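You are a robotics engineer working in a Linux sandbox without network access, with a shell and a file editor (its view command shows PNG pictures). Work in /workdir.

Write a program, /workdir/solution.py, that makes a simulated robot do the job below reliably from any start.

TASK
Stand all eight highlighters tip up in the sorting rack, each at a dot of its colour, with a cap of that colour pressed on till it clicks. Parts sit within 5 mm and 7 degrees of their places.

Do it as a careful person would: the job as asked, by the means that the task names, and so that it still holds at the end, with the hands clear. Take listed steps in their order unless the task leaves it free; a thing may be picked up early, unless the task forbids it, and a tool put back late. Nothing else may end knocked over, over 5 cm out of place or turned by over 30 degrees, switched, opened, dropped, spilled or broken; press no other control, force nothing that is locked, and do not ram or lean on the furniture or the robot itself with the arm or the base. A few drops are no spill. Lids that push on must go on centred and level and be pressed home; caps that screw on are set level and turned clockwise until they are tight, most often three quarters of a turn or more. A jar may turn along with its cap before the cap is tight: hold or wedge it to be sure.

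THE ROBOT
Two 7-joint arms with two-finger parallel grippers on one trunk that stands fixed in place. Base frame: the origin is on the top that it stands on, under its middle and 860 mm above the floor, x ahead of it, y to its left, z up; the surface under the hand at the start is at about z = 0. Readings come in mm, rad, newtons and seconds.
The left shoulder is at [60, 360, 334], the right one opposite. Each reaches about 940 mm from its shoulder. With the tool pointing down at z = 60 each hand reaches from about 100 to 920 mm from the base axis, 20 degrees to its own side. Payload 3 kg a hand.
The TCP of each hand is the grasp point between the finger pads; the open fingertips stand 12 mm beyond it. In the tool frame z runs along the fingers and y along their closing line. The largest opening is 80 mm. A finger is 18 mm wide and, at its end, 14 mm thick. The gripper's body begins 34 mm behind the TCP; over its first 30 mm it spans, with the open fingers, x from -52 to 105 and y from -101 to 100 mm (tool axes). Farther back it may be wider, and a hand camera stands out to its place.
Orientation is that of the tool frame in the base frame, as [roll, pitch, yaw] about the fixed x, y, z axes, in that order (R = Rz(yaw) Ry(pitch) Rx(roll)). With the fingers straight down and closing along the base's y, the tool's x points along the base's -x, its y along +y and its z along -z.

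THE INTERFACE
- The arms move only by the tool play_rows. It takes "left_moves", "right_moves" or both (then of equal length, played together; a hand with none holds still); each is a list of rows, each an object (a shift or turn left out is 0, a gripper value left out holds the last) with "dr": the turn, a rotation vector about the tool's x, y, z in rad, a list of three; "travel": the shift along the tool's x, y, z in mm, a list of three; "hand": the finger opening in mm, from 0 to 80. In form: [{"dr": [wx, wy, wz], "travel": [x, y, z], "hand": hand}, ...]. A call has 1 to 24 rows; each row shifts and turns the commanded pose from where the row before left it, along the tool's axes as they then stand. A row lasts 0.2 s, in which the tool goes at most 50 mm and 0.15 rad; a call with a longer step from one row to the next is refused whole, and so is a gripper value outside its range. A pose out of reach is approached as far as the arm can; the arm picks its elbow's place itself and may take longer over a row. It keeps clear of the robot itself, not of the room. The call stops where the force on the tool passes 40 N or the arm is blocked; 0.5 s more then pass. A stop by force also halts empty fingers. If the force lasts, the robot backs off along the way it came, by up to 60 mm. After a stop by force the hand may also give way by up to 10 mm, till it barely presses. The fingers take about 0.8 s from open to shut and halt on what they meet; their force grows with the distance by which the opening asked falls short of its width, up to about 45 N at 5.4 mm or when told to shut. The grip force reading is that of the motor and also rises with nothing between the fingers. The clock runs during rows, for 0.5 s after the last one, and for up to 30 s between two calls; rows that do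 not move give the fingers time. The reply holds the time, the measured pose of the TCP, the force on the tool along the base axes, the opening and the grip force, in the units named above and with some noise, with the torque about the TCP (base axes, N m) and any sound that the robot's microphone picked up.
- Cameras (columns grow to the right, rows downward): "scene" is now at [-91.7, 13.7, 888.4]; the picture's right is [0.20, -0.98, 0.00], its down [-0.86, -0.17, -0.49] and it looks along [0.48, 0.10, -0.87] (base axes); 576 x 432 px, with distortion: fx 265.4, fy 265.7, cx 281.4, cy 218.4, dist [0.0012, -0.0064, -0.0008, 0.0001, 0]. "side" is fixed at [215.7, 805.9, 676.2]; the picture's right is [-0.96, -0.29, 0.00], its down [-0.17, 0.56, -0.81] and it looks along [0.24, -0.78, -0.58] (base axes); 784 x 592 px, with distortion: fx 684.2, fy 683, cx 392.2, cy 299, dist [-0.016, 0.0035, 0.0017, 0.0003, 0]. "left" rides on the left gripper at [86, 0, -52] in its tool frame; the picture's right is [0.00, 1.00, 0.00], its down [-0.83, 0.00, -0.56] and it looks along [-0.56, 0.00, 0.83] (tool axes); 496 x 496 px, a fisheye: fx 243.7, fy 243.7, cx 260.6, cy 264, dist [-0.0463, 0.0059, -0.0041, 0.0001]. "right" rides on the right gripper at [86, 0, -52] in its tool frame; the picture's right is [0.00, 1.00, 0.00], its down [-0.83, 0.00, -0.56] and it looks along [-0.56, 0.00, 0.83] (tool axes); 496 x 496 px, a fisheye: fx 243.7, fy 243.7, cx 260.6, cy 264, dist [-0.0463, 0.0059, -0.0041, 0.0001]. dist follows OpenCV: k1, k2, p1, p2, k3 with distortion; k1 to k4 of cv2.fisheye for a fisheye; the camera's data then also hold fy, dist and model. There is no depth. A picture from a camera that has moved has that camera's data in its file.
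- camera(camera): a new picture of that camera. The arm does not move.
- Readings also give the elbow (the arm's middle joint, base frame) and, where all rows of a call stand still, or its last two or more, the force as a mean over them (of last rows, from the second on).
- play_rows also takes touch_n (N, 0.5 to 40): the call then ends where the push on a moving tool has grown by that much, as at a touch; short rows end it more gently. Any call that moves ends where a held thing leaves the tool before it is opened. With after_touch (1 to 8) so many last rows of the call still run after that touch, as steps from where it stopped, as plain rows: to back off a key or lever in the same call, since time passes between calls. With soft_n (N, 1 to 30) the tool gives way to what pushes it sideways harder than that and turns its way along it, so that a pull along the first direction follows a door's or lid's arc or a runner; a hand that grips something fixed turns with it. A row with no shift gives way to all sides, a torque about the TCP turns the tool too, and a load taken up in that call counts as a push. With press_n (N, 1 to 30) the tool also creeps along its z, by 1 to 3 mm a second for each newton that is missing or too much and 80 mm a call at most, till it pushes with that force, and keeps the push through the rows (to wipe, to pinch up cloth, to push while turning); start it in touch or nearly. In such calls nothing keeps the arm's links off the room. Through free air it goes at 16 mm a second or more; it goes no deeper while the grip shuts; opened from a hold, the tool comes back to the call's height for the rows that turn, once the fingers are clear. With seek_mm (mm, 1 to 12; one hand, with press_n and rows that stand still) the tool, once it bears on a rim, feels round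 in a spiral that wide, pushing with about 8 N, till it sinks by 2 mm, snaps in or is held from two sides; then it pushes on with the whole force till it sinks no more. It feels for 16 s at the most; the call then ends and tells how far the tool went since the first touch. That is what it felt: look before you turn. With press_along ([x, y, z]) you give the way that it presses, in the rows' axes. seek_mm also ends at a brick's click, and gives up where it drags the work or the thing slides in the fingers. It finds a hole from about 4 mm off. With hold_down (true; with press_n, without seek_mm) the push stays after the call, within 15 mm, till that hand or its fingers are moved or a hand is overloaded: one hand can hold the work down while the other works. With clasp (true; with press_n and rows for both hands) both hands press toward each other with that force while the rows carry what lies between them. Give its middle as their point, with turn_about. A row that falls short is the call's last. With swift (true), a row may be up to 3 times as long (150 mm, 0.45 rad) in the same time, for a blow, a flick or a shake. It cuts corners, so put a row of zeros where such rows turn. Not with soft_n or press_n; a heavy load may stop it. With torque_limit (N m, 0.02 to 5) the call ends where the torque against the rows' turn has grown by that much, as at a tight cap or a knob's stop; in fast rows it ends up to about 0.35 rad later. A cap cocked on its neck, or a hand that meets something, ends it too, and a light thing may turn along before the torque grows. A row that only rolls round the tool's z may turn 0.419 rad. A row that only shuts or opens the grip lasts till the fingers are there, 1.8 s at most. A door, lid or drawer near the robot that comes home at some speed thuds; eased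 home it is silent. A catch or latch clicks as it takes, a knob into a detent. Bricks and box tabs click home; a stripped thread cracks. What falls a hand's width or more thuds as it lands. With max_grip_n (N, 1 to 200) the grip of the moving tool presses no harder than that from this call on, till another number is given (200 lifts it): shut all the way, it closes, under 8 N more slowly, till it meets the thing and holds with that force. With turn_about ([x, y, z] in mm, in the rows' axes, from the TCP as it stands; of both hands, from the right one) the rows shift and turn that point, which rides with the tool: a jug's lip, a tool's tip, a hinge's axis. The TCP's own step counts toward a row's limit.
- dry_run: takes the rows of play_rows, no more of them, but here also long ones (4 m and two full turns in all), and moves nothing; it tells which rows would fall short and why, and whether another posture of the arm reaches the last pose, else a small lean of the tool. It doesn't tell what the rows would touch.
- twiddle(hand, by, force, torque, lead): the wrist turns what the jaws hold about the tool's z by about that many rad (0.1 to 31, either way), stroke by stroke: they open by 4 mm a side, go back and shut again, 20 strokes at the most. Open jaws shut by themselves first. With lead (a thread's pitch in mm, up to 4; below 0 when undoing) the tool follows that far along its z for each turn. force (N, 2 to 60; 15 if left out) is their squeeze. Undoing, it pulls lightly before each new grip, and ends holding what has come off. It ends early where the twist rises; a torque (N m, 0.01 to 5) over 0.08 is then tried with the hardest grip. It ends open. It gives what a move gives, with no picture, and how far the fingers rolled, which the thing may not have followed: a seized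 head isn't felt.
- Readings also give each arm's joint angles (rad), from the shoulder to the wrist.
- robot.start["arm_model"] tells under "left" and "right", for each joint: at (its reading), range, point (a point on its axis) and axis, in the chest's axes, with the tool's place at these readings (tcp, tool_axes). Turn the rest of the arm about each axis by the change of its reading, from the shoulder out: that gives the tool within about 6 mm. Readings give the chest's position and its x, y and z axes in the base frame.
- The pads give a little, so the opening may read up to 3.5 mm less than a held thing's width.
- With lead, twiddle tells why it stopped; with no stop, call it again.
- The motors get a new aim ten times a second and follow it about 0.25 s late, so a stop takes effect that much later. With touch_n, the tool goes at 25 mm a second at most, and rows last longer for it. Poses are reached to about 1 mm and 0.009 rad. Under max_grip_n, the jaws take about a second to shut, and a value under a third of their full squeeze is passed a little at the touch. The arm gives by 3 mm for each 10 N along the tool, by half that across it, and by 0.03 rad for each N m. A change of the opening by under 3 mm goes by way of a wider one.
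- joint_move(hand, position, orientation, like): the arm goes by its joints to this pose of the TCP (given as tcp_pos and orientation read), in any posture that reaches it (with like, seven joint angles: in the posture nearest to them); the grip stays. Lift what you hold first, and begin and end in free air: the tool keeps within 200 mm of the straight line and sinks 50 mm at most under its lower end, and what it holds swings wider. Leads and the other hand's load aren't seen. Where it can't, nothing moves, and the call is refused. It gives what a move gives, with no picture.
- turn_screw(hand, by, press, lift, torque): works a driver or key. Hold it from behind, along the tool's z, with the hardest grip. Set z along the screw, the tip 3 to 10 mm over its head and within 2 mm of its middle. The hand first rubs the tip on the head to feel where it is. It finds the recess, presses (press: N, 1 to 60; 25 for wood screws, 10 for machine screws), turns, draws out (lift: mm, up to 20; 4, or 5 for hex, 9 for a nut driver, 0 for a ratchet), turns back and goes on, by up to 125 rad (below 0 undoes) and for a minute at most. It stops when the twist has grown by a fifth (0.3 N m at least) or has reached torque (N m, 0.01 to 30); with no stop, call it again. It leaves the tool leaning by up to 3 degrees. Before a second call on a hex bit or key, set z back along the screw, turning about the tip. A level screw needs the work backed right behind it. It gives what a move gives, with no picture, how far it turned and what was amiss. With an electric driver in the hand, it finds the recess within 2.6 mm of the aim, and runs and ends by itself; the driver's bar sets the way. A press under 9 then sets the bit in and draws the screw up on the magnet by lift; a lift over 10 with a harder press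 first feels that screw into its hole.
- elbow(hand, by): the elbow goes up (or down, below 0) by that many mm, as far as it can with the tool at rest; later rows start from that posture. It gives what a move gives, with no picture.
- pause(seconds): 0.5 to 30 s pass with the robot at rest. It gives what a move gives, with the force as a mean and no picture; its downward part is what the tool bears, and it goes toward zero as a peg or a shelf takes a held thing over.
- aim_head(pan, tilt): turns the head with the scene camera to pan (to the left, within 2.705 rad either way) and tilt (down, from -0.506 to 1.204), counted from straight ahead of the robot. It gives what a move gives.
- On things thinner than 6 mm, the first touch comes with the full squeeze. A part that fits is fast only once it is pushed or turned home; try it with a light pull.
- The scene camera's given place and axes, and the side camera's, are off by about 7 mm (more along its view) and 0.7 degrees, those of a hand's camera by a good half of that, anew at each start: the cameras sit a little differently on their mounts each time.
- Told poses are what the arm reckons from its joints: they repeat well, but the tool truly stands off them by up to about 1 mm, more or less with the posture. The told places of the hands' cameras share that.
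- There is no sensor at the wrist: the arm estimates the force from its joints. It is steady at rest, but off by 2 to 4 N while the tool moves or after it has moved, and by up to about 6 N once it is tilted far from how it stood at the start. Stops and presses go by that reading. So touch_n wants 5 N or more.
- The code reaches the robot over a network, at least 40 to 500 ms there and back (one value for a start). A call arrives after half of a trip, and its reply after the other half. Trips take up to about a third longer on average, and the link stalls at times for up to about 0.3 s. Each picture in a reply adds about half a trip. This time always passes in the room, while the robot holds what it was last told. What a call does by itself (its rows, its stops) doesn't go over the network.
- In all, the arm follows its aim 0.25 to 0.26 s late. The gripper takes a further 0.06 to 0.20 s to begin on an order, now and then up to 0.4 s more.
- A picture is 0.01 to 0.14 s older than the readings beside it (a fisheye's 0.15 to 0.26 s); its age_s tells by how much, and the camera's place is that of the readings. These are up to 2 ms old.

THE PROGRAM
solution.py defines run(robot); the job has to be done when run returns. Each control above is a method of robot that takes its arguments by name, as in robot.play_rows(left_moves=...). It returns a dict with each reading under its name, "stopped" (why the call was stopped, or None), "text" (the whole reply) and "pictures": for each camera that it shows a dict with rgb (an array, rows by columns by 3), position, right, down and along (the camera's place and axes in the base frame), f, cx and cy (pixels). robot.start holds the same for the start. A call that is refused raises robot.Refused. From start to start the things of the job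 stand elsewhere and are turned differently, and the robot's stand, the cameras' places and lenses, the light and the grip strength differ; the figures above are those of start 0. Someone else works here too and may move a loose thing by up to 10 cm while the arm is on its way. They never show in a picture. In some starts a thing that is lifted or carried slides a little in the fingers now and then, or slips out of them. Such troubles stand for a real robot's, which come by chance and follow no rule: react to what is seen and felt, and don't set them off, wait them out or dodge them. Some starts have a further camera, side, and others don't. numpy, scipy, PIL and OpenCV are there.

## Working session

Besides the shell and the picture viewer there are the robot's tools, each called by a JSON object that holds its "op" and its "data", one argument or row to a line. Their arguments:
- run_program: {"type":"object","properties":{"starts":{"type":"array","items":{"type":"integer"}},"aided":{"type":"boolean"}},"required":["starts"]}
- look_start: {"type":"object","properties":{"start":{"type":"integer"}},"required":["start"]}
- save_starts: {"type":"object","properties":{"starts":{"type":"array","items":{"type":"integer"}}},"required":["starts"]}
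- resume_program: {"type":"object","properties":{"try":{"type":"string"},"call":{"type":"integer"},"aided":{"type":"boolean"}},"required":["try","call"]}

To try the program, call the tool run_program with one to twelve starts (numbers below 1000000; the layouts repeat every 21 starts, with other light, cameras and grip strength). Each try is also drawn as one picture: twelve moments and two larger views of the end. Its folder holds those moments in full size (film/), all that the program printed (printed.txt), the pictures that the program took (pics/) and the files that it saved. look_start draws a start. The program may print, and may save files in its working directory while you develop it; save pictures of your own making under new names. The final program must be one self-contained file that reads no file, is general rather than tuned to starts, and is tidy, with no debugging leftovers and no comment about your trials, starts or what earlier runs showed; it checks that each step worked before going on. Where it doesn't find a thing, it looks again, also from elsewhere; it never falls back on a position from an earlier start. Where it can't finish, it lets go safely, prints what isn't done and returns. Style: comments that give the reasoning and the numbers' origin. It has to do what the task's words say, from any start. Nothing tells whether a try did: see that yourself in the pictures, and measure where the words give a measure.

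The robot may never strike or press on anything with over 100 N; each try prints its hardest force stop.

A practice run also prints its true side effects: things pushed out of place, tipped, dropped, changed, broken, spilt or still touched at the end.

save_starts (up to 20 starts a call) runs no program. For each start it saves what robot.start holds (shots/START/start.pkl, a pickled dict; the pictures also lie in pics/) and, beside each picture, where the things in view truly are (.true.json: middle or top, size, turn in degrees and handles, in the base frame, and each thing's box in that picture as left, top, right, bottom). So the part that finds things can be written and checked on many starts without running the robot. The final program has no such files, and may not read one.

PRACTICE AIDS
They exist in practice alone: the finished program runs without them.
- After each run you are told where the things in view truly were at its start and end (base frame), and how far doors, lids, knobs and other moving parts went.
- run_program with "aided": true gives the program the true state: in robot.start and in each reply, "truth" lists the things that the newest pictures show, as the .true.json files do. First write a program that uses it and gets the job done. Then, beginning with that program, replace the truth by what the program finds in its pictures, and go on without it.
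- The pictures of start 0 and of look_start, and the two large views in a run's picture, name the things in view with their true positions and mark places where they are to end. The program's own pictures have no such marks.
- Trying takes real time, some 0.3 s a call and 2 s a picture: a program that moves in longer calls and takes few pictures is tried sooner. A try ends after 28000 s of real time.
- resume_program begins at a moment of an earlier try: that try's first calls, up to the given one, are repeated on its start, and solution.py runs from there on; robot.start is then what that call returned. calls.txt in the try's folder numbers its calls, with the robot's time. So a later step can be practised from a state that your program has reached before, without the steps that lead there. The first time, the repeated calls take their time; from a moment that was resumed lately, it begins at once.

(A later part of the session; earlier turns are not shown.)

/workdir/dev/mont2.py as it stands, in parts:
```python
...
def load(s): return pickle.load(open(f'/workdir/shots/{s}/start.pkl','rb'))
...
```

{"op": "run_program", "data": {
  "starts": [6,11],
  "aided": true
}}

```text
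start 6: the program ran to its end; ended at 2497 s after 1760 calls; force stops 1, the hardest at 40 N; side effects: spray was pushed out of place; picture: runs/012_start6/film.png
truly, at the start (base frame, mm): highlighter middle [424.0, 106.0, 7.0], turned 176.0 degrees; highlighter middle [233.0, 166.0, 7.0], turned 3.0 degrees; highlighter middle [307.0, 66.0, 7.0], turned -179.0 degrees; highlighter middle [341.0, 283.0, 7.0], turned 177.0 degrees; highlighter middle [497.0, 303.0, 7.0], turned 91.0 degrees; highlighter middle [170.0, 253.0, 7.0], turned -6.0 degrees; highlighter middle [254.0, 16.0, 7.0], turned -89.0 degrees; highlighter middle [419.0, 220.0, 7.0], turned 180.0 degrees; highlighter cap middle [379.0, 189.0, 8.0], turned 179.0 degrees; highlighter cap middle [142.0, -10.0, 8.0], turned 6.0 degrees; highlighter cap middle [271.0, 325.0, 8.0], turned -86.0 degrees; highlighter cap middle [298.0, 195.0, 8.0], turned 0.0 degrees; highlighter cap middle [388.0, 282.0, 8.0], turned -176.0 degrees; highlighter cap middle [438.0, 337.0, 8.0], turned 177.0 degrees; highlighter cap middle [211.0, 287.0, 8.0], turned 4.0 degrees; highlighter cap middle [380.0, 350.0, 8.0], turned -177.0 degrees
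truly, at the end (base frame, mm): highlighter middle [432.0, -219.0, 72.0], turned -90.0 degrees; highlighter middle [432.0, -185.0, 72.0], turned -8.0 degrees; highlighter middle [431.0, -151.0, 72.0], turned -100.0 degrees; highlighter middle [432.0, -49.0, 72.0], turned 2.0 degrees; highlighter middle [432.0, -83.0, 72.0], turned -81.0 degrees; highlighter middle [432.0, -117.0, 72.0], turned 7.0 degrees; highlighter middle [432.0, -15.0, 72.0], turned 31.0 degrees; highlighter middle [432.0, 20.0, 72.0], turned -12.0 degrees; highlighter cap middle [429.0, -219.0, 128.0], turned -92.0 degrees; highlighter cap middle [142.0, -10.0, 8.0], turned 6.0 degrees; highlighter cap middle [271.0, 325.0, 8.0], turned -86.0 degrees; highlighter cap middle [431.0, -51.0, 128.0], turned -37.0 degrees; highlighter cap middle [430.0, -187.0, 128.0], turned -44.0 degrees; highlighter cap middle [430.0, -118.0, 128.0], turned -74.0 degrees; highlighter cap middle [211.0, 287.0, 8.0], turned 4.0 degrees; highlighter cap middle [430.0, 20.0, 128.0], turned -93.0 degrees
0.3 g34 k0.0 b0
  REFUSED 1696 joint_move it found no way there; nothing moved
  REFUSED 1698 joint_move it found no way there; nothing moved
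Hole 7, cap: no free way was found for the right arm
[1698 2406s] pick purple cap right [213.3, 286.0] h26 l0.3 g34 k0.0 b0
  REFUSED 1699 joint_move it found no way there; nothing moved
  REFUSED 1701 joint_move it found no way there; nothing moved
Hole 7, cap: no free way was found for the right arm
[1702 2410s] pick purple cap right [213.3, 286.0] h26 l0.3 g34 k0.0 b0
  REFUSED 1703 joint_move it found no way there; nothing moved
  REFUSED 1705 joint_move it found no way there; nothing moved
Hole 7, cap: no free way was found for the right arm
[1705 2412s] pick purple cap right [213.3, 286.0] h26 l0.3 g34 k0.0 b0
  REFUSED 1706 joint_move it found no way there; nothing moved
  REFUSED 1708 joint_move it found no way there; nothing moved
Hole 7, cap: no free way was found for the right arm
[1708 2414s] pick purple cap right [213.3, 286.0] h26 l0.3 g34 k0.0 b0
  REFUSED 1709 joint_move it found no way there; nothing moved
  REFUSED 1711 joint_move it found no way there; nothing moved
Hole 7, cap: no free way was found for the right arm
[1712 2418s] pick purple cap right [213.3, 286.0] h26 l0.3 g34 k0.0 b0
  REFUSED 1713 joint_move it found no way there; nothing moved
  REFUSED 1715 joint_move it found no way there; nothing moved
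Hole 7, cap: no free way was found for the right arm
[1715 2420s] pick purple cap right [213.3, 286.0] h26 l0.3 g34 k0.0 b0
  REFUSED 1716 joint_move it found no way there; nothing moved
  REFUSED 1718 joint_move it found no way there; nothing moved
Hole 7, cap: no free way was found for the right arm
[1718 2422s] pick red pen left [419.1, 221.2] h85 l0.17 g24 k0.0 b0
   held d[-2.0, -0.5, 0.5] a1.0 sh0.88 gap12.5 err[-2.0, -0.5, -1.2]
   held d[0.7, 0.1, 0.1] a0.2 sh0.96 gap12.5 err[-0.8, -1.2, -1.2]
   rack [-0.9, -2.3] 8
   foot [0.7, 0.1, 8.8] F [-0.8, -0.5, -2.4]  
   standing pen [1.7, 0.5, 136.9] sh1.00 err[0.4, -0.1, -2.5]
[1740 2458s] pick red cap left [377.1, 349.4] h26 l0.3 g34 k0.0 b0
   held d[-3.6, 1.0, -0.7] a1.0 sh0.82 gap19.8 err[-3.4, 1.7, -0.0]
   held d[2.9, 0.0, 0.4] a1.3 sh0.70 gap19.4 err[-0.6, 1.6, 0.3]
   rack [0.4, 0.6] 8
   standing pen [0.8, -0.4, 136.8] sh0.99 err[0.3, -0.4, -2.4]
   foot [1.1, -1.2, 103.9] F [-1.4, 0.0, -1.9] snap stopped in row 21 (left hand): the force on the tool changed
   standing cap [0.8, 0.4, 151.8] sh0.87 err[-0.2, 1.8, -2.4]
placed 13

start 11: the program ran to its end; ended at 212 s after 132 calls; force stops 0; side effects: none; picture: runs/012_start11/film.png
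truly, at the start (base frame, mm): highlighter middle [402.0, 25.0, 7.0], turned -134.0 degrees; highlighter middle [184.0, -28.0, 7.0], turned 45.0 degrees; highlighter middle [304.0, -106.0, 7.0], turned -141.0 degrees; highlighter middle [199.0, 69.0, 7.0], turned -135.0 degrees; highlighter middle [276.0, 207.0, 7.0], turned 142.0 degrees; highlighter middle [108.0, -83.0, 7.0], turned 46.0 degrees; highlighter middle [344.0, -196.0, 7.0], turned -45.0 degrees; highlighter middle [297.0, 113.0, 7.0], turned -129.0 degrees; highlighter cap middle [309.0, 44.0, 8.0], turned -131.0 degrees; highlighter cap middle [233.0, -219.0, 8.0], turned 48.0 degrees; highlighter cap middle [119.0, 78.0, 8.0], turned -48.0 degrees; highlighter cap middle [236.0, -22.0, 8.0], turned 48.0 degrees; highlighter cap middle [223.0, 108.0, 8.0], turned -125.0 degrees; highlighter cap middle [209.0, 180.0, 8.0], turned -131.0 degrees; highlighter cap middle [125.0, -32.0, 8.0], turned 48.0 degrees; highlighter cap middle [171.0, 163.0, 8.0], turned -126.0 degrees
truly, at the end (base frame, mm): highlighter middle [402.0, 25.0, 7.0], turned -134.0 degrees; highlighter middle [184.0, -28.0, 7.0], turned 45.0 degrees; highlighter middle [304.0, -106.0, 7.0], turned -141.0 degrees; highlighter middle [199.0, 69.0, 7.0], turned -135.0 degrees; highlighter middle [276.0, 207.0, 7.0], turned 142.0 degrees; highlighter middle [108.0, -83.0, 7.0], turned 46.0 degrees; highlighter middle [344.0, -196.0, 7.0], turned -45.0 degrees; highlighter middle [297.0, 113.0, 7.0], turned -129.0 degrees; highlighter cap middle [309.0, 44.0, 8.0], turned -131.0 degrees; highlighter cap middle [233.0, -219.0, 8.0], turned 48.0 degrees; highlighter cap middle [119.0, 78.0, 8.0], turned -48.0 degrees; highlighter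 cap middle [236.0, -22.0, 8.0], turned 48.0 degrees; highlighter cap middle [223.0, 108.0, 8.0], turned -125.0 degrees; highlighter cap middle [209.0, 180.0, 8.0], turned -131.0 degrees; highlighter cap middle [125.0, -32.0, 8.0], turned 48.0 degrees; highlighter cap middle [171.0, 163.0, 8.0], turned -126.0 degrees
Traceback (most recent call last):
  File "solution.py", line 1387, in run
    try: _run(SPY)
         ~~~~^^^^^
  File "solution.py", line 1284, in run
    job.prepare()
    ~~~~~~~~~~~^^
  File "solution.py", line 1338, in new
    out = old(self, *a, **k)
  File "solution.py", line 966, in prepare
    raise Trouble("the rack was not found")
<run_path>.Trouble: the rack was not found
Traceback (most recent call last):
  File "solution.py", line 1387, in run
    try: _run(SPY)
         ~~~~^^^^^
  File "solution.py", line 1284, in run
    job.prepare()
    ~~~~~~~~~~~^^
  File "solution.py", line 1338, in new
    out = old(self, *a, **k)
  File "solution.py", line 966, in prepare
    raise Trouble("the rack was not found")
<run_path>.Trouble: the rack was not found
```

```bash
cd /workdir && ls runs | tail -3 && grep -v "^   " runs/012_start6/printed.txt | cut -c1-170 | head -150
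```

```text
011_start0
012_start11
012_start6
[13 21s] cal right [84.7, 4.3, -50.6] [-0.8, 0.2, -0.4] rack [430.1, -100.1, 44.0] -89.9
[26 39s] cal left [89.4, -2.7, -56.0] [-0.4, -0.0, -0.3] rack [429.4, -100.5, 44.0] -89.5
[50 73s] prepared 16 parts
[50 73s] pick purple pen right [422.5, 105.8] h85 l0.17 g24 k0.0 b0
[70 104s] pick purple cap right [377.8, 189.3] h26 l0.17 g34 k0.0 b0
[91 140s] pick yellow pen right [232.9, 164.1] h85 l0.17 g24 k0.0 b0
[111 169s] pick yellow cap right [385.7, 281.2] h24 l0.0 g42 k0.5 b1
[121 184s] lay down yellow cap
[128 194s] pick yellow cap right [236.8, 169.2] h26 l0.17 g34 k0.0 b0
[149 228s] pick red pen right [306.6, 66.3] h85 l0.17 g24 k0.0 b0
[169 259s] pick red cap right [270.6, 322.8] h26 l0.08 g34 k0.0 b0
Hole 3, cap: the right hand fell short of its aim
[176 270s] pick red cap right [271.2, 323.0] h26 l0.08 g34 k0.0 b0
  REFUSED 178 joint_move it found no way there; nothing moved
Hole 3, cap: no free way was found for the right arm
[178 272s] pick red cap right [271.2, 323.0] h26 l0.08 g34 k0.0 b0
  REFUSED 179 joint_move it found no way there; nothing moved
  REFUSED 181 joint_move it found no way there; nothing moved
Hole 3, cap: no free way was found for the right arm
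[181 274s] pick red cap right [271.2, 323.0] h26 l0.08 g34 k0.0 b0
  REFUSED 182 joint_move it found no way there; nothing moved
  REFUSED 184 joint_move it found no way there; nothing moved
Hole 3, cap: no free way was found for the right arm
[184 276s] pick red cap right [271.2, 323.0] h26 l0.08 g34 k0.0 b0
  REFUSED 185 joint_move it found no way there; nothing moved
  REFUSED 187 joint_move it found no way there; nothing moved
Hole 3, cap: no free way was found for the right arm
[187 278s] pick red cap right [271.2, 323.0] h26 l0.08 g34 k0.0 b0
  REFUSED 188 joint_move it found no way there; nothing moved
  REFUSED 190 joint_move it found no way there; nothing moved
Hole 3, cap: no free way was found for the right arm
[190 280s] pick red cap right [271.2, 323.0] h26 l0.08 g34 k0.0 b0
  REFUSED 191 joint_move it found no way there; nothing moved
  REFUSED 193 joint_move it found no way there; nothing moved
Hole 3, cap: no free way was found for the right arm
[193 282s] pick red cap right [271.2, 323.0] h26 l0.08 g34 k0.0 b0
  REFUSED 194 joint_move it found no way there; nothing moved
  REFUSED 196 joint_move it found no way there; nothing moved
Hole 3, cap: no free way was found for the right arm
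[197 286s] pick red cap right [271.2, 323.0] h26 l0.08 g34 k0.0 b0
  REFUSED 198 joint_move it found no way there; nothing moved
  REFUSED 200 joint_move it found no way there; nothing moved
Hole 3, cap: no free way was found for the right arm
[200 288s] pick red cap right [271.2, 323.0] h26 l0.08 g34 k0.0 b0
  REFUSED 201 joint_move it found no way there; nothing moved
  REFUSED 203 joint_move it found no way there; nothing moved
Hole 3, cap: no free way was found for the right arm
[204 292s] pick red cap right [271.2, 323.0] h26 l0.08 g34 k0.0 b0
  REFUSED 205 joint_move it found no way there; nothing moved
  REFUSED 207 joint_move it found no way there; nothing moved
Hole 3, cap: no free way was found for the right arm
[207 294s] pick red cap right [271.2, 323.0] h26 l0.08 g34 k0.0 b0
  REFUSED 209 joint_move it found no way there; nothing moved
Hole 3, cap: no free way was found for the right arm
[209 296s] pick green pen right [170.1, 253.0] h85 l0.3 g24 k0.0 b0
[230 326s] pick green cap left [436.2, 337.0] h26 l0.17 g34 k0.0 b0
Hole 4, cap: the left hand fell short of its aim
[250 365s] pick green cap right [299.3, 192.8] h26 l0.17 g34 k0.0 b0
Hole 4, cap: the cap did not go over the nib
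Hole 4, cap: the cap did not go over the nib
[275 402s] lay down green cap
[283 414s] pick green cap right [292.1, 196.4] h26 l0.17 g34 k0.0 b0
Hole 4, cap: the cap did not go over the nib
Hole 4, cap: the cap did not go over the nib
[307 445s] lay down green cap
[315 456s] pick green cap right [302.0, 199.7] h26 l0.17 g34 k0.0 b0
Hole 4, cap: the cap did not go over the nib
[332 478s] lay down green cap
[340 489s] pick yellow pen left [497.4, 303.7] h85 l0.3 g24 k0.0 b0
Hole 5, pen: the left hand fell short of its aim
While searching: stopped (right hand): the force on the tool passed its limit at 40 N (the readings are from after the stop); the commanded pose is now the measured one
Hole 5, pen: no yellow pen was found
Hole 5, pen: no yellow pen was found
Hole 5, pen: no yellow pen was found
Hole 5, pen: no yellow pen was found
Hole 5, pen: no yellow pen was found
Hole 5, pen: no yellow pen was found
Hole 5, pen: no yellow pen was found
Hole 5, pen: no yellow pen was found
Hole 5, pen: no yellow pen was found
[1613 2287s] pick green pen right [341.3, 284.0] h85 l0.17 g24 k0.0 b0
[1633 2319s] pick green cap right [299.5, 195.3] h26 l0.17 g34 k0.0 b0
Hole 6, cap: the cap did not go over the nib
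[1659 2360s] pick purple pen right [252.9, 16.3] h85 l0.17 g24 k0.0 b0
[1679 2391s] pick purple cap right [213.3, 286.0] h26 l0.3 g34 k0.0 b0
  REFUSED 1682 joint_move it found no way there; nothing moved
Hole 7, cap: no free way was found for the right arm
[1683 2395s] pick purple cap right [213.3, 286.0] h26 l0.3 g34 k0.0 b0
  REFUSED 1684 joint_move it found no way there; nothing moved
  REFUSED 1686 joint_move it found no way there; nothing moved
Hole 7, cap: no free way was found for the right arm
[1686 2397s] pick purple cap right [213.3, 286.0] h26 l0.3 g34 k0.0 b0
  REFUSED 1687 joint_move it found no way there; nothing moved
  REFUSED 1689 joint_move it found no way there; nothing moved
Hole 7, cap: no free way was found for the right arm
[1689 2398s] pick purple cap right [213.3, 286.0] h26 l0.3 g34 k0.0 b0
  REFUSED 1690 joint_move it found no way there; nothing moved
  REFUSED 1692 joint_move it found no way there; nothing moved
Hole 7, cap: no free way was found for the right arm
[1693 2402s] pick purple cap right [213.3, 286.0] h26 l0.3 g34 k0.0 b0
  REFUSED 1695 joint_move it found no way there; nothing moved
Hole 7, cap: no free way was found for the right arm
[1695 2404s] pick purple cap right [213.3, 286.0] h26 l0.3 g34 k0.0 b0
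  REFUSED 1696 joint_move it found no way there; nothing moved
  REFUSED 1698 joint_move it found no way there; nothing moved
Hole 7, cap: no free way was found for the right arm
[1698 2406s] pick purple cap right [213.3, 286.0] h26 l0.3 g34 k0.0 b0
  REFUSED 1699 joint_move it found no way there; nothing moved
  REFUSED 1701 joint_move it found no way there; nothing moved
Hole 7, cap: no free way was found for the right arm
[1702 2410s] pick purple cap right [213.3, 286.0] h26 l0.3 g34 k0.0 b0
  REFUSED 1703 joint_move it found no way there; nothing moved
  REFUSED 1705 joint_move it found no way there; nothing moved
Hole 7, cap: no free way was found for the right arm
[1705 2412s] pick purple cap right [213.3, 286.0] h26 l0.3 g34 k0.0 b0
  REFUSED 1706 joint_move it found no way there; nothing moved
  REFUSED 1708 joint_move it found no way there; nothing moved
Hole 7, cap: no free way was found for the right arm
[1708 2414s] pick purple cap right [213.3, 286.0] h26 l0.3 g34 k0.0 b0
  REFUSED 1709 joint_move it found no way there; nothing moved
  REFUSED 1711 joint_move it found no way there; nothing moved
Hole 7, cap: no free way was found for the right arm
[1712 2418s] pick purple cap right [213.3, 286.0] h26 l0.3 g34 k0.0 b0
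  REFUSED 1713 joint_move it found no way there; nothing moved
  REFUSED 1715 joint_move it found no way there; nothing moved
Hole 7, cap: no free way was found for the right arm
[1715 2420s] pick purple cap right [213.3, 286.0] h26 l0.3 g34 k0.0 b0
  REFUSED 1716 joint_move it found no way there; nothing moved
  REFUSED 1718 joint_move it found no way there; nothing moved
Hole 7, cap: no free way was found for the right arm
[1718 2422s] pick red pen left [419.1, 221.2] h85 l0.17 g24 k0.0 b0
[1740 2458s] pick red cap left [377.1, 349.4] h26 l0.3 g34 k0.0 b0
placed 13
```

View /workdir/runs/012_start6/film.png

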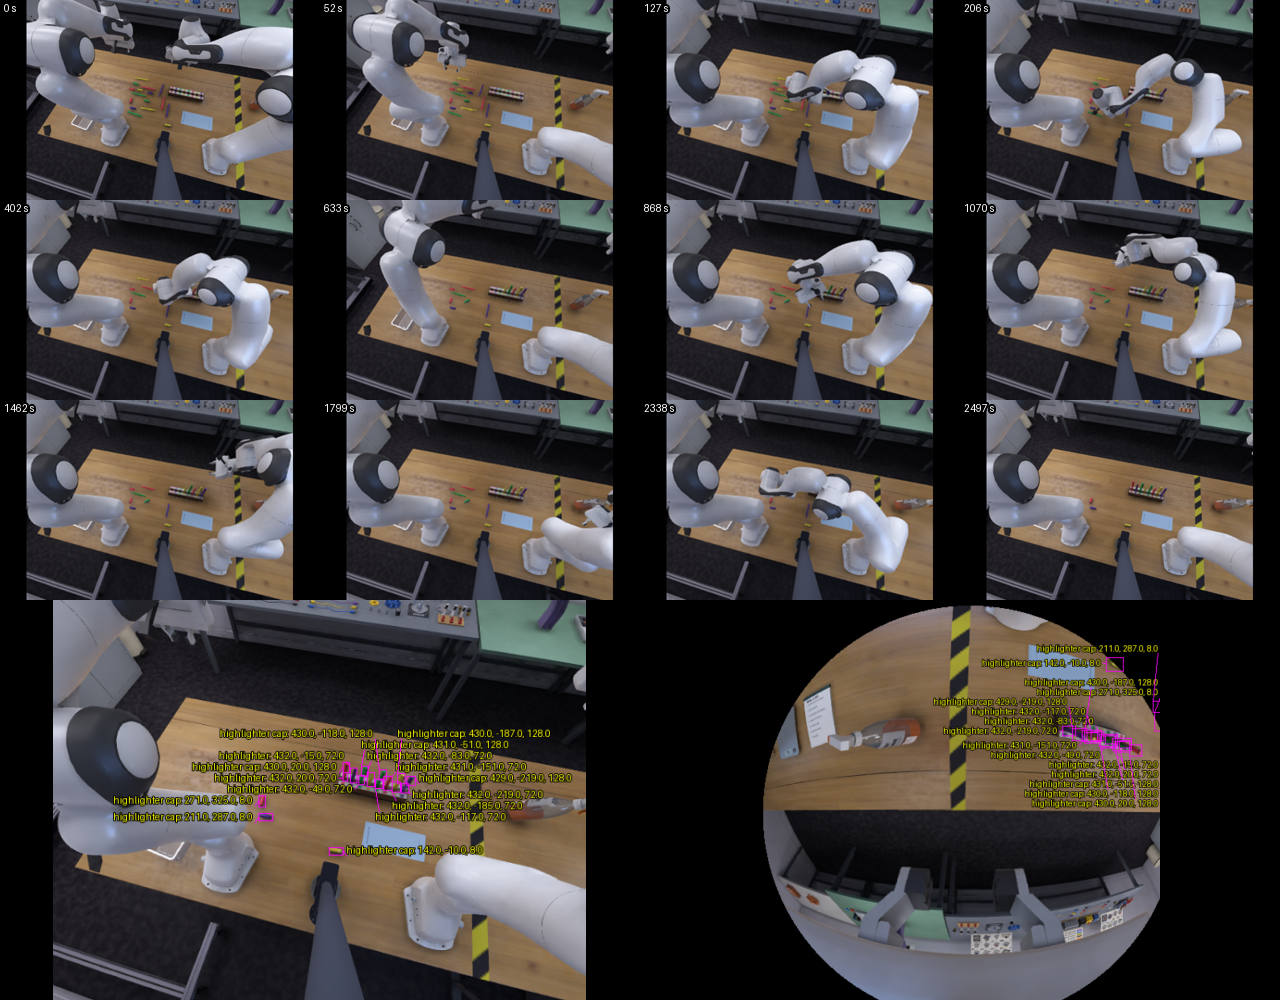

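```bash
cd /workdir && cat > dev/calls.py <<'EOF'
import sys,pickle,glob,numpy as np
d=glob.glob(f'/workdir/runs/{sys.argv[1]}*')[0];log=pickle.load(open(d+'/log.pkl','rb'))
a,b=int(sys.argv[2]),int(sys.argv[3])
for e in log:
    if a<=e['n']<=b and not e['name'].startswith('@'):
        k=e.get('args',{});h=k.get('hand') or k.get('camera') or ('left' if 'left_moves' in k else 'right' if 'right_moves' in k else None)
        if e['name'] in('pause','camera'): continue
        if 'refused' in e: print(e['n'],e['name'],h,'REFUSED',np.round(k['position']),np.round(k['like'],2));continue
        r=e['reply'];x=''
        if e['name']=='joint_move': x=f"aim {np.round(k['position'])} like {np.round(k['like'],2)}"
        if e['name']=='play_rows': x=f"{len(k[h+'_moves'])} rows "+str({a:b for a,b in k.items() if 'moves' not in a and a!='press_along'})
        print(e['n'],e['name'],h,r['clock'],x,'->',r[h+'_tcp_pos'],r[h+'_joint angles'],r[h+'_finger_gap'],r[h+'_contact_force'],r['stopped'],r.get('heard',''))
        if len(sys.argv)>4: print('    ',r['text'][:int(sys.argv[4])])
EOF
python dev/calls.py 012_start6 168 182; python dev/calls.py 012_start6 236 251;  python dev/calls.py 012_start6 346 361; python dev/calls.py 012_start6 1679 1686; grep "^   " runs/012_start6/printed.txt | cut -c1-150 | head -90
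```

```text
170 play_rows right 261.1 2 rows {} -> [339.1, -18.3, 153.0] [1.124, 0.761, 0.009, 1.676, -0.504, 2.054, -0.318] 33.4 [2.2, 2.9, 0.8] None 
171 joint_move right 263.1 aim [319. 136. 121.] like [ 0.91  0.73  0.38  1.6  -0.59  1.58  0.63] -> [319.3, 135.9, 120.8] [0.927, 0.726, 0.365, 1.609, -0.578, 1.574, 0.63] 33.4 [-0.5, 1.1, 0.9] None 
172 joint_move right 265.2 aim [268. 323. 114.] like [ 0.84  0.86  0.57  1.5  -0.63  0.94  1.6 ] -> [268.0, 322.6, 114.7] [0.862, 0.845, 0.543, 1.504, -0.602, 0.932, 1.583] 33.4 [0.2, -0.2, 0.3] None 
175 play_rows right 267.4 4 rows {} -> [268.1, 322.7, 98.0] [0.873, 0.871, 0.529, 1.499, -0.613, 0.909, 1.588] 33.4 [0.2, 1.7, -0.1] None 
176 play_rows right 269.9 8 rows {} -> [268.5, 322.8, 188.3] [0.721, 0.805, 0.761, 1.484, -0.684, 1.094, 1.609] 33.4 [-1.4, 1.0, -1.7] None 
177 joint_move right 272.0 aim [364. 351. 239.] like [ 0.81  0.72  0.5   1.42 -0.61  0.85  1.57] -> [363.6, 350.5, 238.8] [0.801, 0.719, 0.513, 1.426, -0.62, 0.846, 1.569] 33.4 [-0.7, 0.3, -1.0] None 
178 joint_move right REFUSED [269. 323. 114.] [ 0.86  0.85  0.55  1.5  -0.61  0.94  1.6 ]
179 joint_move right REFUSED [269. 323. 114.] [ 0.86  0.85  0.55  1.5  -0.61  0.94  1.6 ]
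180 joint_move right 274.0 aim [318. 340. 224.] like [ 0.82  0.72  0.56  1.44 -0.57  0.97  1.55] -> [317.3, 340.4, 224.0] [0.827, 0.716, 0.546, 1.445, -0.557, 0.965, 1.546] 33.4 [0.6, 1.3, 0.6] None 
181 joint_move right REFUSED [269. 323. 114.] [ 0.86  0.85  0.55  1.5  -0.61  0.94  1.6 ]
182 joint_move right REFUSED [269. 323. 114.] [ 0.86  0.85  0.55  1.5  -0.61  0.94  1.6 ]
236 play_rows left 338.5 4 rows {} -> [436.6, 340.9, 39.3] [0.187, 0.269, -0.063, 2.691, 0.817, 0.255, -2.339] 33.8 [0.4, -0.7, -0.1] None 
237 play_rows left 340.9 9 rows {'touch_n': 6} -> [436.9, 339.4, 14.9] [0.131, 0.363, 0.014, 2.649, 0.927, 0.204, -2.436] 33.8 [-0.6, -0.5, 0.9] None 
238 play_rows left 342.0 2 rows {} -> [436.9, 339.4, 15.0] [0.131, 0.363, 0.014, 2.649, 0.927, 0.204, -2.436] 19.4 [-0.5, -0.7, 1.0] None 
239 play_rows left 343.8 6 rows {} -> [436.5, 340.4, 145.2] [0.218, -0.119, -0.197, 2.78, 0.297, 0.511, -1.904] 19.4 [0.2, -1.0, -2.6] None 
242 joint_move left 350.7 aim [518.  16. 187.] like [ 0.67  0.39 -0.33  2.29  1.88  1.37  0.49] -> [518.5, 16.5, 186.2] [0.616, 0.386, -0.276, 2.29, 1.866, 1.347, 0.483] 19.4 [-1.0, -0.5, -4.1] None 
245 play_rows left 353.9 7 rows {} -> [428.3, -111.4, 173.1] [0.775, 0.386, -0.08, 2.309, 2.173, 1.162, 0.393] 19.4 [0.2, -0.4, -3.6] None 
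246 play_rows left 358.6 21 rows {'touch_n': 6} -> [428.7, -111.3, 131.8] [0.799, 0.496, -0.112, 2.274, 2.204, 1.22, 0.332] 19.4 [-0.6, -1.5, 1.0] None 
247 play_rows left 360.0 4 rows {'press_n': 14} -> [429.5, -112.4, 130.5] [0.796, 0.504, -0.11, 2.269, 2.204, 1.23, 0.328] 19.4 [-2.6, -0.5, 13.1] None snap
248 play_rows left 361.9 2 rows {} -> [429.1, -111.9, 130.8] [0.794, 0.501, -0.108, 2.271, 2.204, 1.229, 0.33] 30.4 [-0.7, -2.1, -2.7] None 
249 play_rows left 364.2 8 rows {} -> [516.6, 17.3, 180.7] [0.599, 0.393, -0.257, 2.293, 1.871, 1.344, 0.471] 30.4 [-1.0, -2.0, -4.4] None 
250 play_rows left 365.0 1 rows {} -> [516.1, 17.2, 190.2] [0.6, 0.368, -0.257, 2.302, 1.864, 1.335, 0.485] 30.4 [-0.3, -1.1, -5.3] None 
251 joint_move left 369.7 aim [450. 500. 520.] like [-0.14 -0.45 -0.15  2.04 -0.07  1.55 -0.28] -> [450.3, 500.1, 519.5] [-0.14, -0.445, -0.157, 2.035, -0.066, 1.548, -0.281] 30.4 [1.6, -1.0, -0.9] None 
347 play_rows left 503.2 4 rows {} -> [497.4, 325.9, 40.1] [0.152, 0.36, -0.065, 2.498, 0.93, 0.405, -2.34] 23.9 [-0.3, -0.7, -0.9] None 
348 play_rows left 505.6 9 rows {'touch_n': 6} -> [496.1, 326.3, 15.7] [0.122, 0.435, -0.024, 2.466, 1.002, 0.368, -2.416] 23.9 [0.8, -1.3, -1.3] None 
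349 play_rows left 506.9 2 rows {} -> [496.2, 326.4, 15.8] [0.122, 0.435, -0.024, 2.466, 1.002, 0.368, -2.416] 12.2 [1.0, -1.2, -0.6] None 
350 play_rows left 508.7 6 rows {} -> [495.5, 326.1, 145.3] [0.188, 0.037, -0.159, 2.587, 0.576, 0.583, -2.016] 12.2 [0.5, -0.4, -2.5] None 
353 joint_move left 515.7 aim [521.  53. 154.] like [ 0.65  0.41 -0.35  2.3   1.79  1.28  0.49] -> [521.2, 52.2, 154.0] [0.599, 0.401, -0.302, 2.3, 1.78, 1.267, 0.483] 12.2 [-1.4, -0.1, -3.5] None 
356 play_rows left 518.8 7 rows {} -> [431.2, -74.2, 138.7] [0.763, 0.389, -0.106, 2.344, 2.101, 1.075, 0.382] 12.2 [0.5, -1.2, -3.3] None 
357 play_rows left 521.1 17 rows {'touch_n': 6} -> [431.5, -75.1, 129.7] [0.791, 0.417, -0.136, 2.334, 2.11, 1.096, 0.384] 12.5 [-0.9, -1.4, -4.2] stopped in row 9 (left hand): the force on the tool changed by as much as was asked; the commanded pose now lies on the row's line, as far along as the tool got 
358 play_rows left 540.7 4 rows {'press_n': 8, 'seek_mm': 4} -> [428.1, -74.5, 93.8] [0.745, 0.513, -0.096, 2.3, 2.117, 1.133, 0.304] 12.5 [8.6, 0.7, 3.3] None 
359 play_rows left 542.4 2 rows {} -> [428.3, -74.5, 93.8] [0.744, 0.513, -0.096, 2.3, 2.117, 1.131, 0.304] 24.3 [1.4, -0.2, -2.8] None 
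360 play_rows left 544.6 8 rows {} -> [519.0, 50.9, 150.7] [0.552, 0.401, -0.248, 2.295, 1.756, 1.246, 0.496] 24.3 [-0.4, -0.1, -3.5] None 
361 play_rows left 545.9 4 rows {} -> [518.7, 50.8, 190.1] [0.555, 0.3, -0.25, 2.323, 1.716, 1.218, 0.567] 24.3 [0.3, -1.8, -4.7] None 
1680 play_rows right 2392.2 2 rows {} -> [276.0, 28.0, 154.6] [1.276, 0.59, 0.18, 2.0, -0.901, 1.834, -0.368] 33.4 [0.4, 1.4, -0.5] None 
1681 joint_move right 2393.9 aim [386. 147. 157.] like [ 1.05  0.51  0.05  1.79 -0.43  1.13 -0.03] -> [386.1, 147.1, 156.5] [1.016, 0.517, 0.091, 1.791, -0.443, 1.138, -0.023] 33.4 [-2.2, 3.1, -0.8] None 
1682 joint_move right REFUSED [213. 282. 116.] [ 1.04  0.57  0.28  2.01 -0.19  0.31 -0.14]
1683 play_rows right 2395.1 3 rows {} -> [386.0, 146.9, 189.7] [1.011, 0.464, 0.099, 1.782, -0.431, 1.192, -0.049] 33.4 [0.4, 2.5, -1.9] None 
1684 joint_move right REFUSED [213. 282. 116.] [ 1.04  0.57  0.28  2.01 -0.19  0.31 -0.14]
1685 joint_move right 2396.6 aim [299. 228. 186.] like [ 1.05  0.43  0.17  1.88 -0.26  0.84 -0.14] -> [298.9, 228.0, 186.7] [1.035, 0.428, 0.188, 1.881, -0.265, 0.843, -0.129] 33.4 [0.0, 1.7, -1.3] None 
1686 joint_move right REFUSED [213. 282. 116.] [ 1.04  0.57  0.28  2.01 -0.19  0.31 -0.14]
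   held d[-1.7, -0.5, 0.2] a1.1 sh0.75 gap12.5 err[-1.8, -0.1, -0.9]
   held d[0.9, 0.3, 0.3] a0.1 sh0.84 gap12.5 err[-0.5, -0.5, -1.2]
   rack [-0.2, 0.3] 6
   foot [-0.5, 0.2, 8.2] F [0.1, 2.7, 2.4]  
   standing pen [0.3, -0.1, 136.4] sh0.97 err[-0.1, 0.4, -0.4]
   held d[-1.2, 1.5, -0.5] a0.9 sh0.83 gap19.4 err[-1.6, 1.9, -1.1]
   held d[-0.1, 0.1, -0.1] a0.2 sh0.70 gap19.4 err[-1.3, 2.0, -1.4]
   rack [0.0, 0.1] 3
   standing pen [0.0, 0.3, 136.5] sh0.96 err[0.0, 0.1, -0.2]
   foot [0.6, 0.6, 102.5] F [0.9, 1.4, 2.8] snap stopped in row 21 (right hand): the force on the tool change
   standing cap [1.3, -1.0, 150.7] sh0.88 err[-1.3, 3.6, -0.9]
   held d[-1.5, -0.3, 0.2] a0.7 sh0.86 gap12.5 err[-1.2, -0.3, -0.5]
   held d[0.9, -0.0, 0.0] a0.0 sh0.90 gap12.5 err[-1.3, -0.4, -1.1]
   rack [-0.1, -0.1] 9
   foot [-0.2, -1.0, 8.1] F [2.9, 3.7, 2.8]  
   standing pen [0.9, -1.7, 136.5] sh1.00 err[-0.0, 0.1, -0.5]
   held d[-0.7, 1.6, 0.2] a2.5 sh0.84 gap19.4 err[-0.0, 2.3, -0.5]
   foot [-178.9, 129.4, 9.1] F [-1.0, 1.1, -0.8]  
   held d[-0.6, -0.6, 1.4] a1.1 sh0.71 gap15.2 err[-0.8, 1.6, 1.5]
   held d[0.4, 0.1, -0.3] a0.5 sh0.74 gap15.2 err[-0.5, 1.6, 1.4]
   rack [0.3, 0.1] 4
   standing pen [0.3, -1.5, 136.6] sh0.99 err[0.1, -0.0, -0.3]
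   foot [0.4, -0.7, 103.8] F [0.7, 3.1, 3.3] snap stopped in row 21 (right hand): the force on the tool change
   standing cap [0.6, -0.9, 151.6] sh0.88 err[-0.4, 1.6, 1.0]
   held d[-1.5, -0.8, 0.9] a1.5 sh0.85 gap12.5 err[-1.7, -0.3, -1.1]
   held d[-0.5, 0.5, -3.7] a2.0 sh0.96 gap12.5 err[-2.0, 0.4, -2.2]
   rack [0.7, 0.1] 9
   foot [0.2, 0.1, 8.7] F [-1.2, 2.1, -0.9]  
   standing pen [0.7, -0.9, 136.5] sh0.99 err[0.0, 0.0, -0.7]
   held d[-1.0, -0.3, 0.5] a0.7 sh0.93 gap12.5 err[-1.3, 0.1, -0.6]
   held d[-0.2, 0.3, -0.4] a0.1 sh0.81 gap12.5 err[-1.1, 0.7, -0.9]
   rack [0.2, 0.1] 12
   foot [-0.2, -0.2, 8.8] F [0.6, 4.5, 1.6]  
   standing pen [-0.0, 0.3, 136.2] sh1.00 err[-0.3, 0.3, -0.2]
   held d[-1.8, 1.1, -0.5] a0.6 sh0.79 gap19.4 err[-1.3, 1.8, -0.8]
   held d[-0.7, 0.4, -0.5] a0.4 sh0.79 gap19.4 err[-2.0, 1.0, -1.9]
   rack [-1.0, -1.3] 6
   standing pen [0.5, -0.9, 136.6] sh0.97 err[0.1, -0.3, -2.0]
   foot [0.9, -1.3, 102.6] F [-0.6, -1.5, 1.0]  
   foot [1.7, -2.6, 101.4] F [-2.6, -0.5, 13.1] snap 
   held d[-2.9, 1.4, -0.9] a1.7 sh0.84 gap19.8 err[-2.6, 2.1, -1.4]
   held d[-0.7, 0.2, -0.5] a0.3 sh0.70 gap19.8 err[-3.7, 2.2, -2.1]
   rack [0.7, 1.3] 8
   standing pen [8.9, -5.4, 137.6] sh0.62 err[1.7, 4.6, -3.3]
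   foot [9.1, -5.5, 139.8] F [-2.3, 3.7, 3.5]  stopped in row 5 (right hand): the force on the tool changed
   held d[1.2, -0.3, 10.8] a15.6 sh0.87 gap19.4 err[-0.1, 2.2, -0.2]
   rack [0.1, 0.1] 8
   standing pen [9.3, -5.1, 137.6] sh0.64 err[1.7, 4.0, -2.9]
   foot [9.7, -5.1, 142.7] F [-1.4, 5.9, 2.7]  stopped in row 4 (right hand): the force on the tool changed
   foot [-147.1, 192.8, 9.6] F [-0.6, 1.1, -0.3]  stopped in row 7 (right hand): the force on the tool changed
   held d[0.8, 0.8, 0.6] a0.3 sh0.76 gap17.5 err[0.8, 1.6, 1.5]
   held d[2.7, -0.4, -0.6] a2.8 sh0.66 gap17.5 err[2.7, 1.3, 1.6]
   rack [0.2, -0.2] 8
   standing pen [8.2, -4.7, 137.6] sh0.64 err[1.5, 3.7, -2.9]
   foot [9.5, -3.8, 140.6] F [-1.6, 5.2, 2.0]  stopped in row 6 (right hand): the force on the tool changed
   held d[-3.4, -0.7, 7.2] a18.3 sh0.78 gap15.2 err[0.7, 1.0, 2.2]
   rack [0.7, 0.0] 10
   standing pen [6.3, -3.9, 137.5] sh0.60 err[1.3, 3.4, -2.4]
   foot [6.9, -3.8, 143.7] F [-0.6, 7.1, 2.9]  stopped in row 3 (right hand): the force on the tool changed
   foot [-147.4, 194.0, 11.6] F [-0.4, 2.0, 0.4]  stopped in row 7 (right hand): the force on the tool changed
   held d[-0.8, -0.5, 1.9] a1.0 sh0.77 gap15.2 err[0.5, 0.9, 1.5]
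   held d[-1.7, 0.2, -0.6] a0.9 sh0.65 gap15.2 err[-1.6, 1.8, 0.9]
   rack [0.6, 0.2] 8
   standing pen [6.6, -3.7, 137.5] sh0.60 err[1.3, 3.1, -2.1]
   foot [6.2, -4.0, 141.8] F [-2.0, 5.2, 1.8]  stopped in row 5 (right hand): the force on the tool changed
   foot [-148.8, 193.5, 8.6] F [-0.3, 0.3, 1.6]  
   held d[-0.8, -1.4, 0.5] a1.0 sh0.82 gap12.2 err[-1.3, -0.3, -0.5]
   held d[-0.0, 0.2, 0.0] a0.1 sh0.91 gap12.2 err[-0.4, -1.6, -0.7]
   rack [-1.0, -2.1] 12
   foot [-0.1, -0.1, 40.8] F [-0.9, -1.4, -4.2]  stopped in row 9 (left hand): the force on the tool changed 
   foot [-2.3, 0.2, 4.9] F [8.6, 0.7, 3.3]  
   held d[-2.0, -0.3, 0.2] a1.0 sh0.89 gap12.5 err[-1.2, -0.4, -0.7]
   held d[0.9, 0.4, 0.4] a0.2 sh0.96 gap12.5 err[-0.7, 0.3, -1.1]
   rack [1.6, 2.1] 12
   foot [-0.0, -0.8, 8.0] F [0.7, 4.5, 0.2]  
   standing pen [1.0, -1.7, 136.3] sh0.89 err[-0.1, 0.2, -0.1]
   held d[-3.2, 0.7, 0.0] a1.2 sh0.69 gap17.1 err[-3.4, 2.1, 0.3]
   held d[-0.5, -0.1, -0.4] a0.2 sh0.84 gap17.1 err[-3.9, 1.9, -0.3]
   rack [-0.2, 0.1] 7
   standing pen [0.2, 0.8, 136.2] sh0.90 err[-0.2, -0.4, 1.4]
   foot [0.2, 1.7, 126.0] F [1.5, 4.5, 1.8]  stopped in row 11 (right hand): the force on the tool change
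   held d[-1.4, 0.2, -0.6] a0.6 sh0.79 gap16.7 err[-5.4, 1.6, -1.7]
   rack [0.3, -0.3] 8
   standing pen [0.5, 0.1, 136.4] sh0.86 err[-0.1, 0.2, 0.7]
   foot [0.3, 0.1, 101.3] F [0.2, 4.4, -0.6]  
   foot [0.8, 0.2, 97.5] F [-0.8, 4.2, 11.9] snap 
   standing cap [2.3, -1.9, 150.5] sh0.76 err[-1.4, 2.6, 0.4]
   held d[-1.6, -0.0, 0.2] a0.8 sh0.84 gap12.5 err[-1.8, -0.3, -0.5]
   held d[0.2, 0.2, 0.1] a0.1 sh0.81 gap12.5 err[-1.0, -0.5, -0.8]
   rack [0.2, -0.1] 10
```

View /workdir/runs/012_start11/film.png

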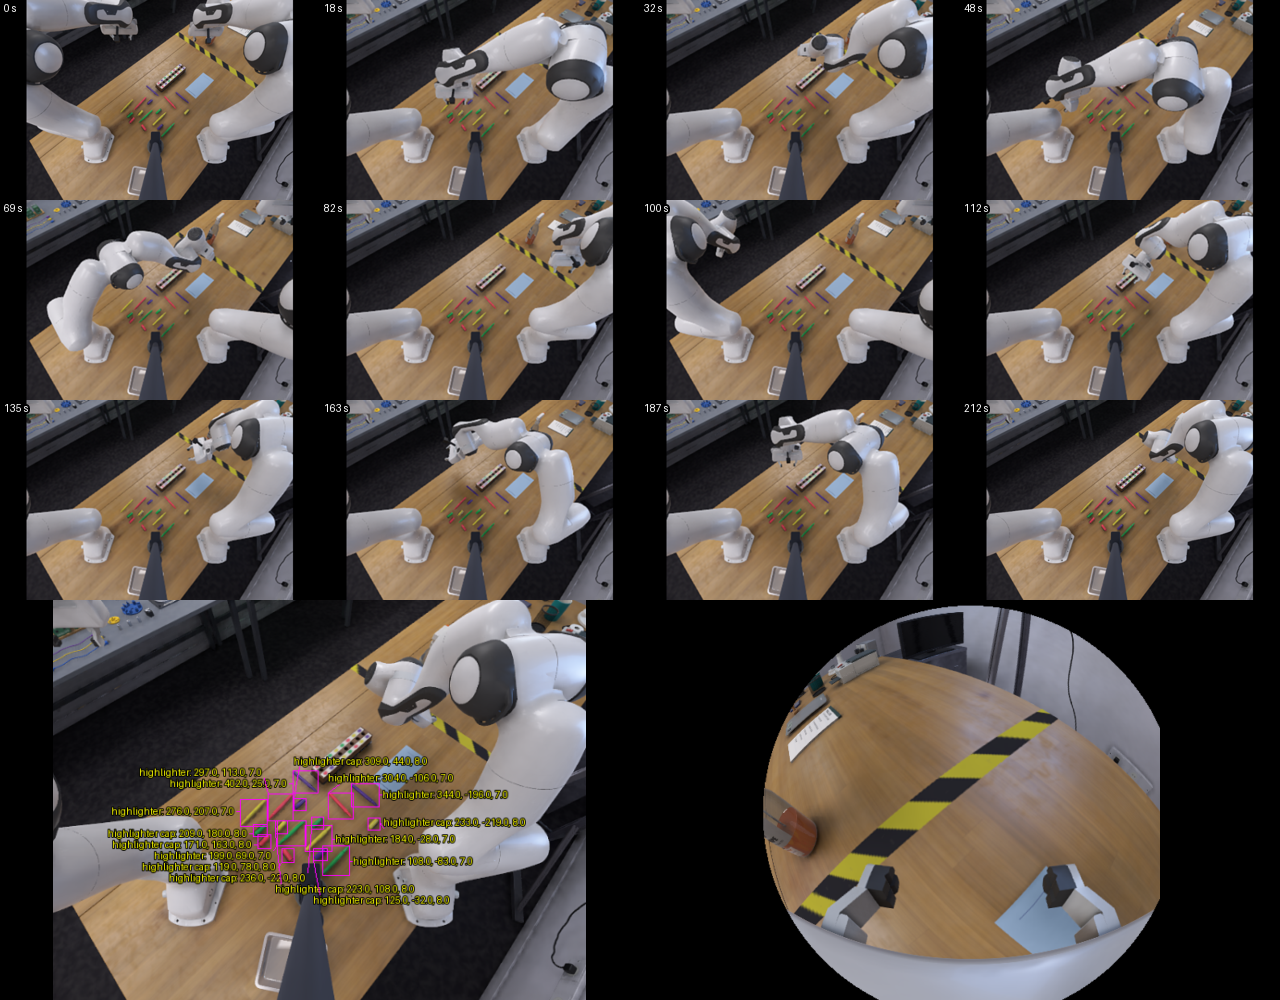

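```bash
cd /workdir && python dev/calls.py 012_start6 360 560 | grep -B3 -A2 "passed its" | cut -c1-260; python dev/calls.py 012_start11 1 30 | cut -c1-150; grep -rl dry_run runs/*/solution.py; ls dev
```

```text
417 joint_move left 629.2 aim [ 579. -302.  203.] like [ 0.86  0.85  0.05  1.34 -0.26  0.36 -2.83] -> [579.0, -302.3, 203.4] [0.843, 0.853, 0.077, 1.333, -0.311, 0.368, -2.801] 80.2 [-0.7, -0.8, -2.0] None 
420 joint_move left 633.0 aim [714. 171. 465.] like [ 0.46  0.2  -0.16  1.57 -0.15  1.08 -1.58] -> [714.2, 170.9, 465.3] [0.539, 0.202, -0.246, 1.567, -0.122, 1.077, -1.588] 80.2 [0.8, -0.5, 0.6] None 
421 joint_move left 635.5 aim [450. 500. 520.] like [-0.14 -0.45 -0.15  2.04 -0.07  1.55 -0.28] -> [449.6, 500.2, 520.1] [-0.14, -0.447, -0.157, 2.037, -0.066, 1.546, -0.276] 80.2 [0.8, -0.7, -1.6] None 
422 joint_move right 637.3 aim [ 430. -555.  210.] like [-0.29  0.12 -0.1   2.22 -0.21  1.37 -0.28] -> [436.4, -553.0, 223.9] [-0.218, 0.098, -0.162, 2.213, -0.208, 1.384, -0.271] 79.8 [1.2, 1.8, 1.6] stopped (right hand): the force on the tool passed its limi
423 joint_move right 638.9 aim [ 195. -582.  210.] like [-0.68 -0.31 -0.28  2.71 -0.17  1.35 -0.04] -> [194.5, -581.4, 209.5] [-0.67, -0.309, -0.291, 2.707, -0.166, 1.347, -0.038] 79.8 [1.9, -1.0, -1.4] None 
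426 joint_move right 642.5 aim [ 615. -510.  210.] like [-0.19  0.24  0.06  2.14 -0.85  0.88 -1.1 ] -> [615.0, -508.8, 209.9] [-0.209, 0.241, 0.084, 2.133, -0.855, 0.892, -1.094] 79.8 [-1.0, 2.4, 0.2] None 
1 joint_move left 1.7 aim [450. 500. 520.] like [-0.14 -0.45 -0.15  2.04 -0.07  1.55 -0.28] -> [449.2, 500.4, 520.5] [-0.141, -0.452, -0.157, 2.04, -0
2 joint_move right 4.0 aim [361.   2. 209.] like [0.32 0.21 0.43 2.15 0.32 1.27 0.59] -> [361.7, 1.7, 208.4] [0.328, 0.208, 0.414, 2.149, 0.33, 1.269,
5 joint_move right 8.1 aim [390.  68. 209.] like [0.61 0.08 0.32 2.42 1.15 0.36 1.45] -> [390.3, 67.4, 208.3] [0.562, 0.079, 0.363, 2.424, 1.138, 0.35
8 joint_move right 12.6 aim [ 420. -140.  209.] like [-0.11 -0.04  0.46  2.46  0.63  1.09  0.73] -> [419.8, -139.2, 208.8] [0.264, -0.033, 0.093, 2.46
11 joint_move right 17.1 aim [212. 110. 209.] like [0.84 0.17 0.26 2.2  0.53 1.13 0.78] -> [212.4, 109.6, 208.8] [0.831, 0.175, 0.264, 2.197, 0.531, 1
14 joint_move right 21.5 aim [200. -80. 209.] like [ 0.91 -0.16  0.11  2.56  0.15  1.32  0.15] -> [199.9, -79.7, 208.5] [0.88, -0.155, 0.148, 2.562, 0
17 joint_move right 26.6 aim [568. 110. 209.] like [ 0.75  0.44  0.04  1.89 -0.91  0.54 -1.63] -> [568.1, 110.5, 208.5] [0.707, 0.449, 0.082, 1.885, -
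20 joint_move right 30.4 aim [ 568. -110.  209.] like [ 0.05  0.15  0.35  2.35 -1.27  0.27 -1.58] -> [568.0, -110.7, 208.3] [0.079, 0.147, 0.319, 2.35
23 joint_move right 35.3 aim [360. 300. 209.] like [ 0.98  0.52  0.15  1.84 -0.88  0.32 -2.06] -> [360.9, 300.3, 208.9] [0.951, 0.52, 0.183, 1.834, -0
26 joint_move right 41.0 aim [ 420. -300.  209.] like [ 0.56 -0.04 -0.26  2.44 -0.29  1.3  -0.33] -> [420.1, -299.9, 208.6] [0.562, -0.044, -0.264, 2.
29 joint_move right 46.0 aim [200. 300. 209.] like [1.22 0.43 0.07 1.89 0.82 0.69 1.45] -> [200.6, 300.9, 208.5] [1.187, 0.435, 0.11, 1.888, 0.803, 0.
runs/003_start0/solution.py
ba0.py
cal0.pkl
calls.py
common.py
kin.py
mont.py
mont2.py
racks.pkl
replay.py
show.py
study.py
t1.py
t10.py
t11.py
t12.py
t13.py
t2.py
t3.py
t4.py
t5.py
t6.py
t7.py
t8.py
t9.py
xlib.py
z_debug.py
```

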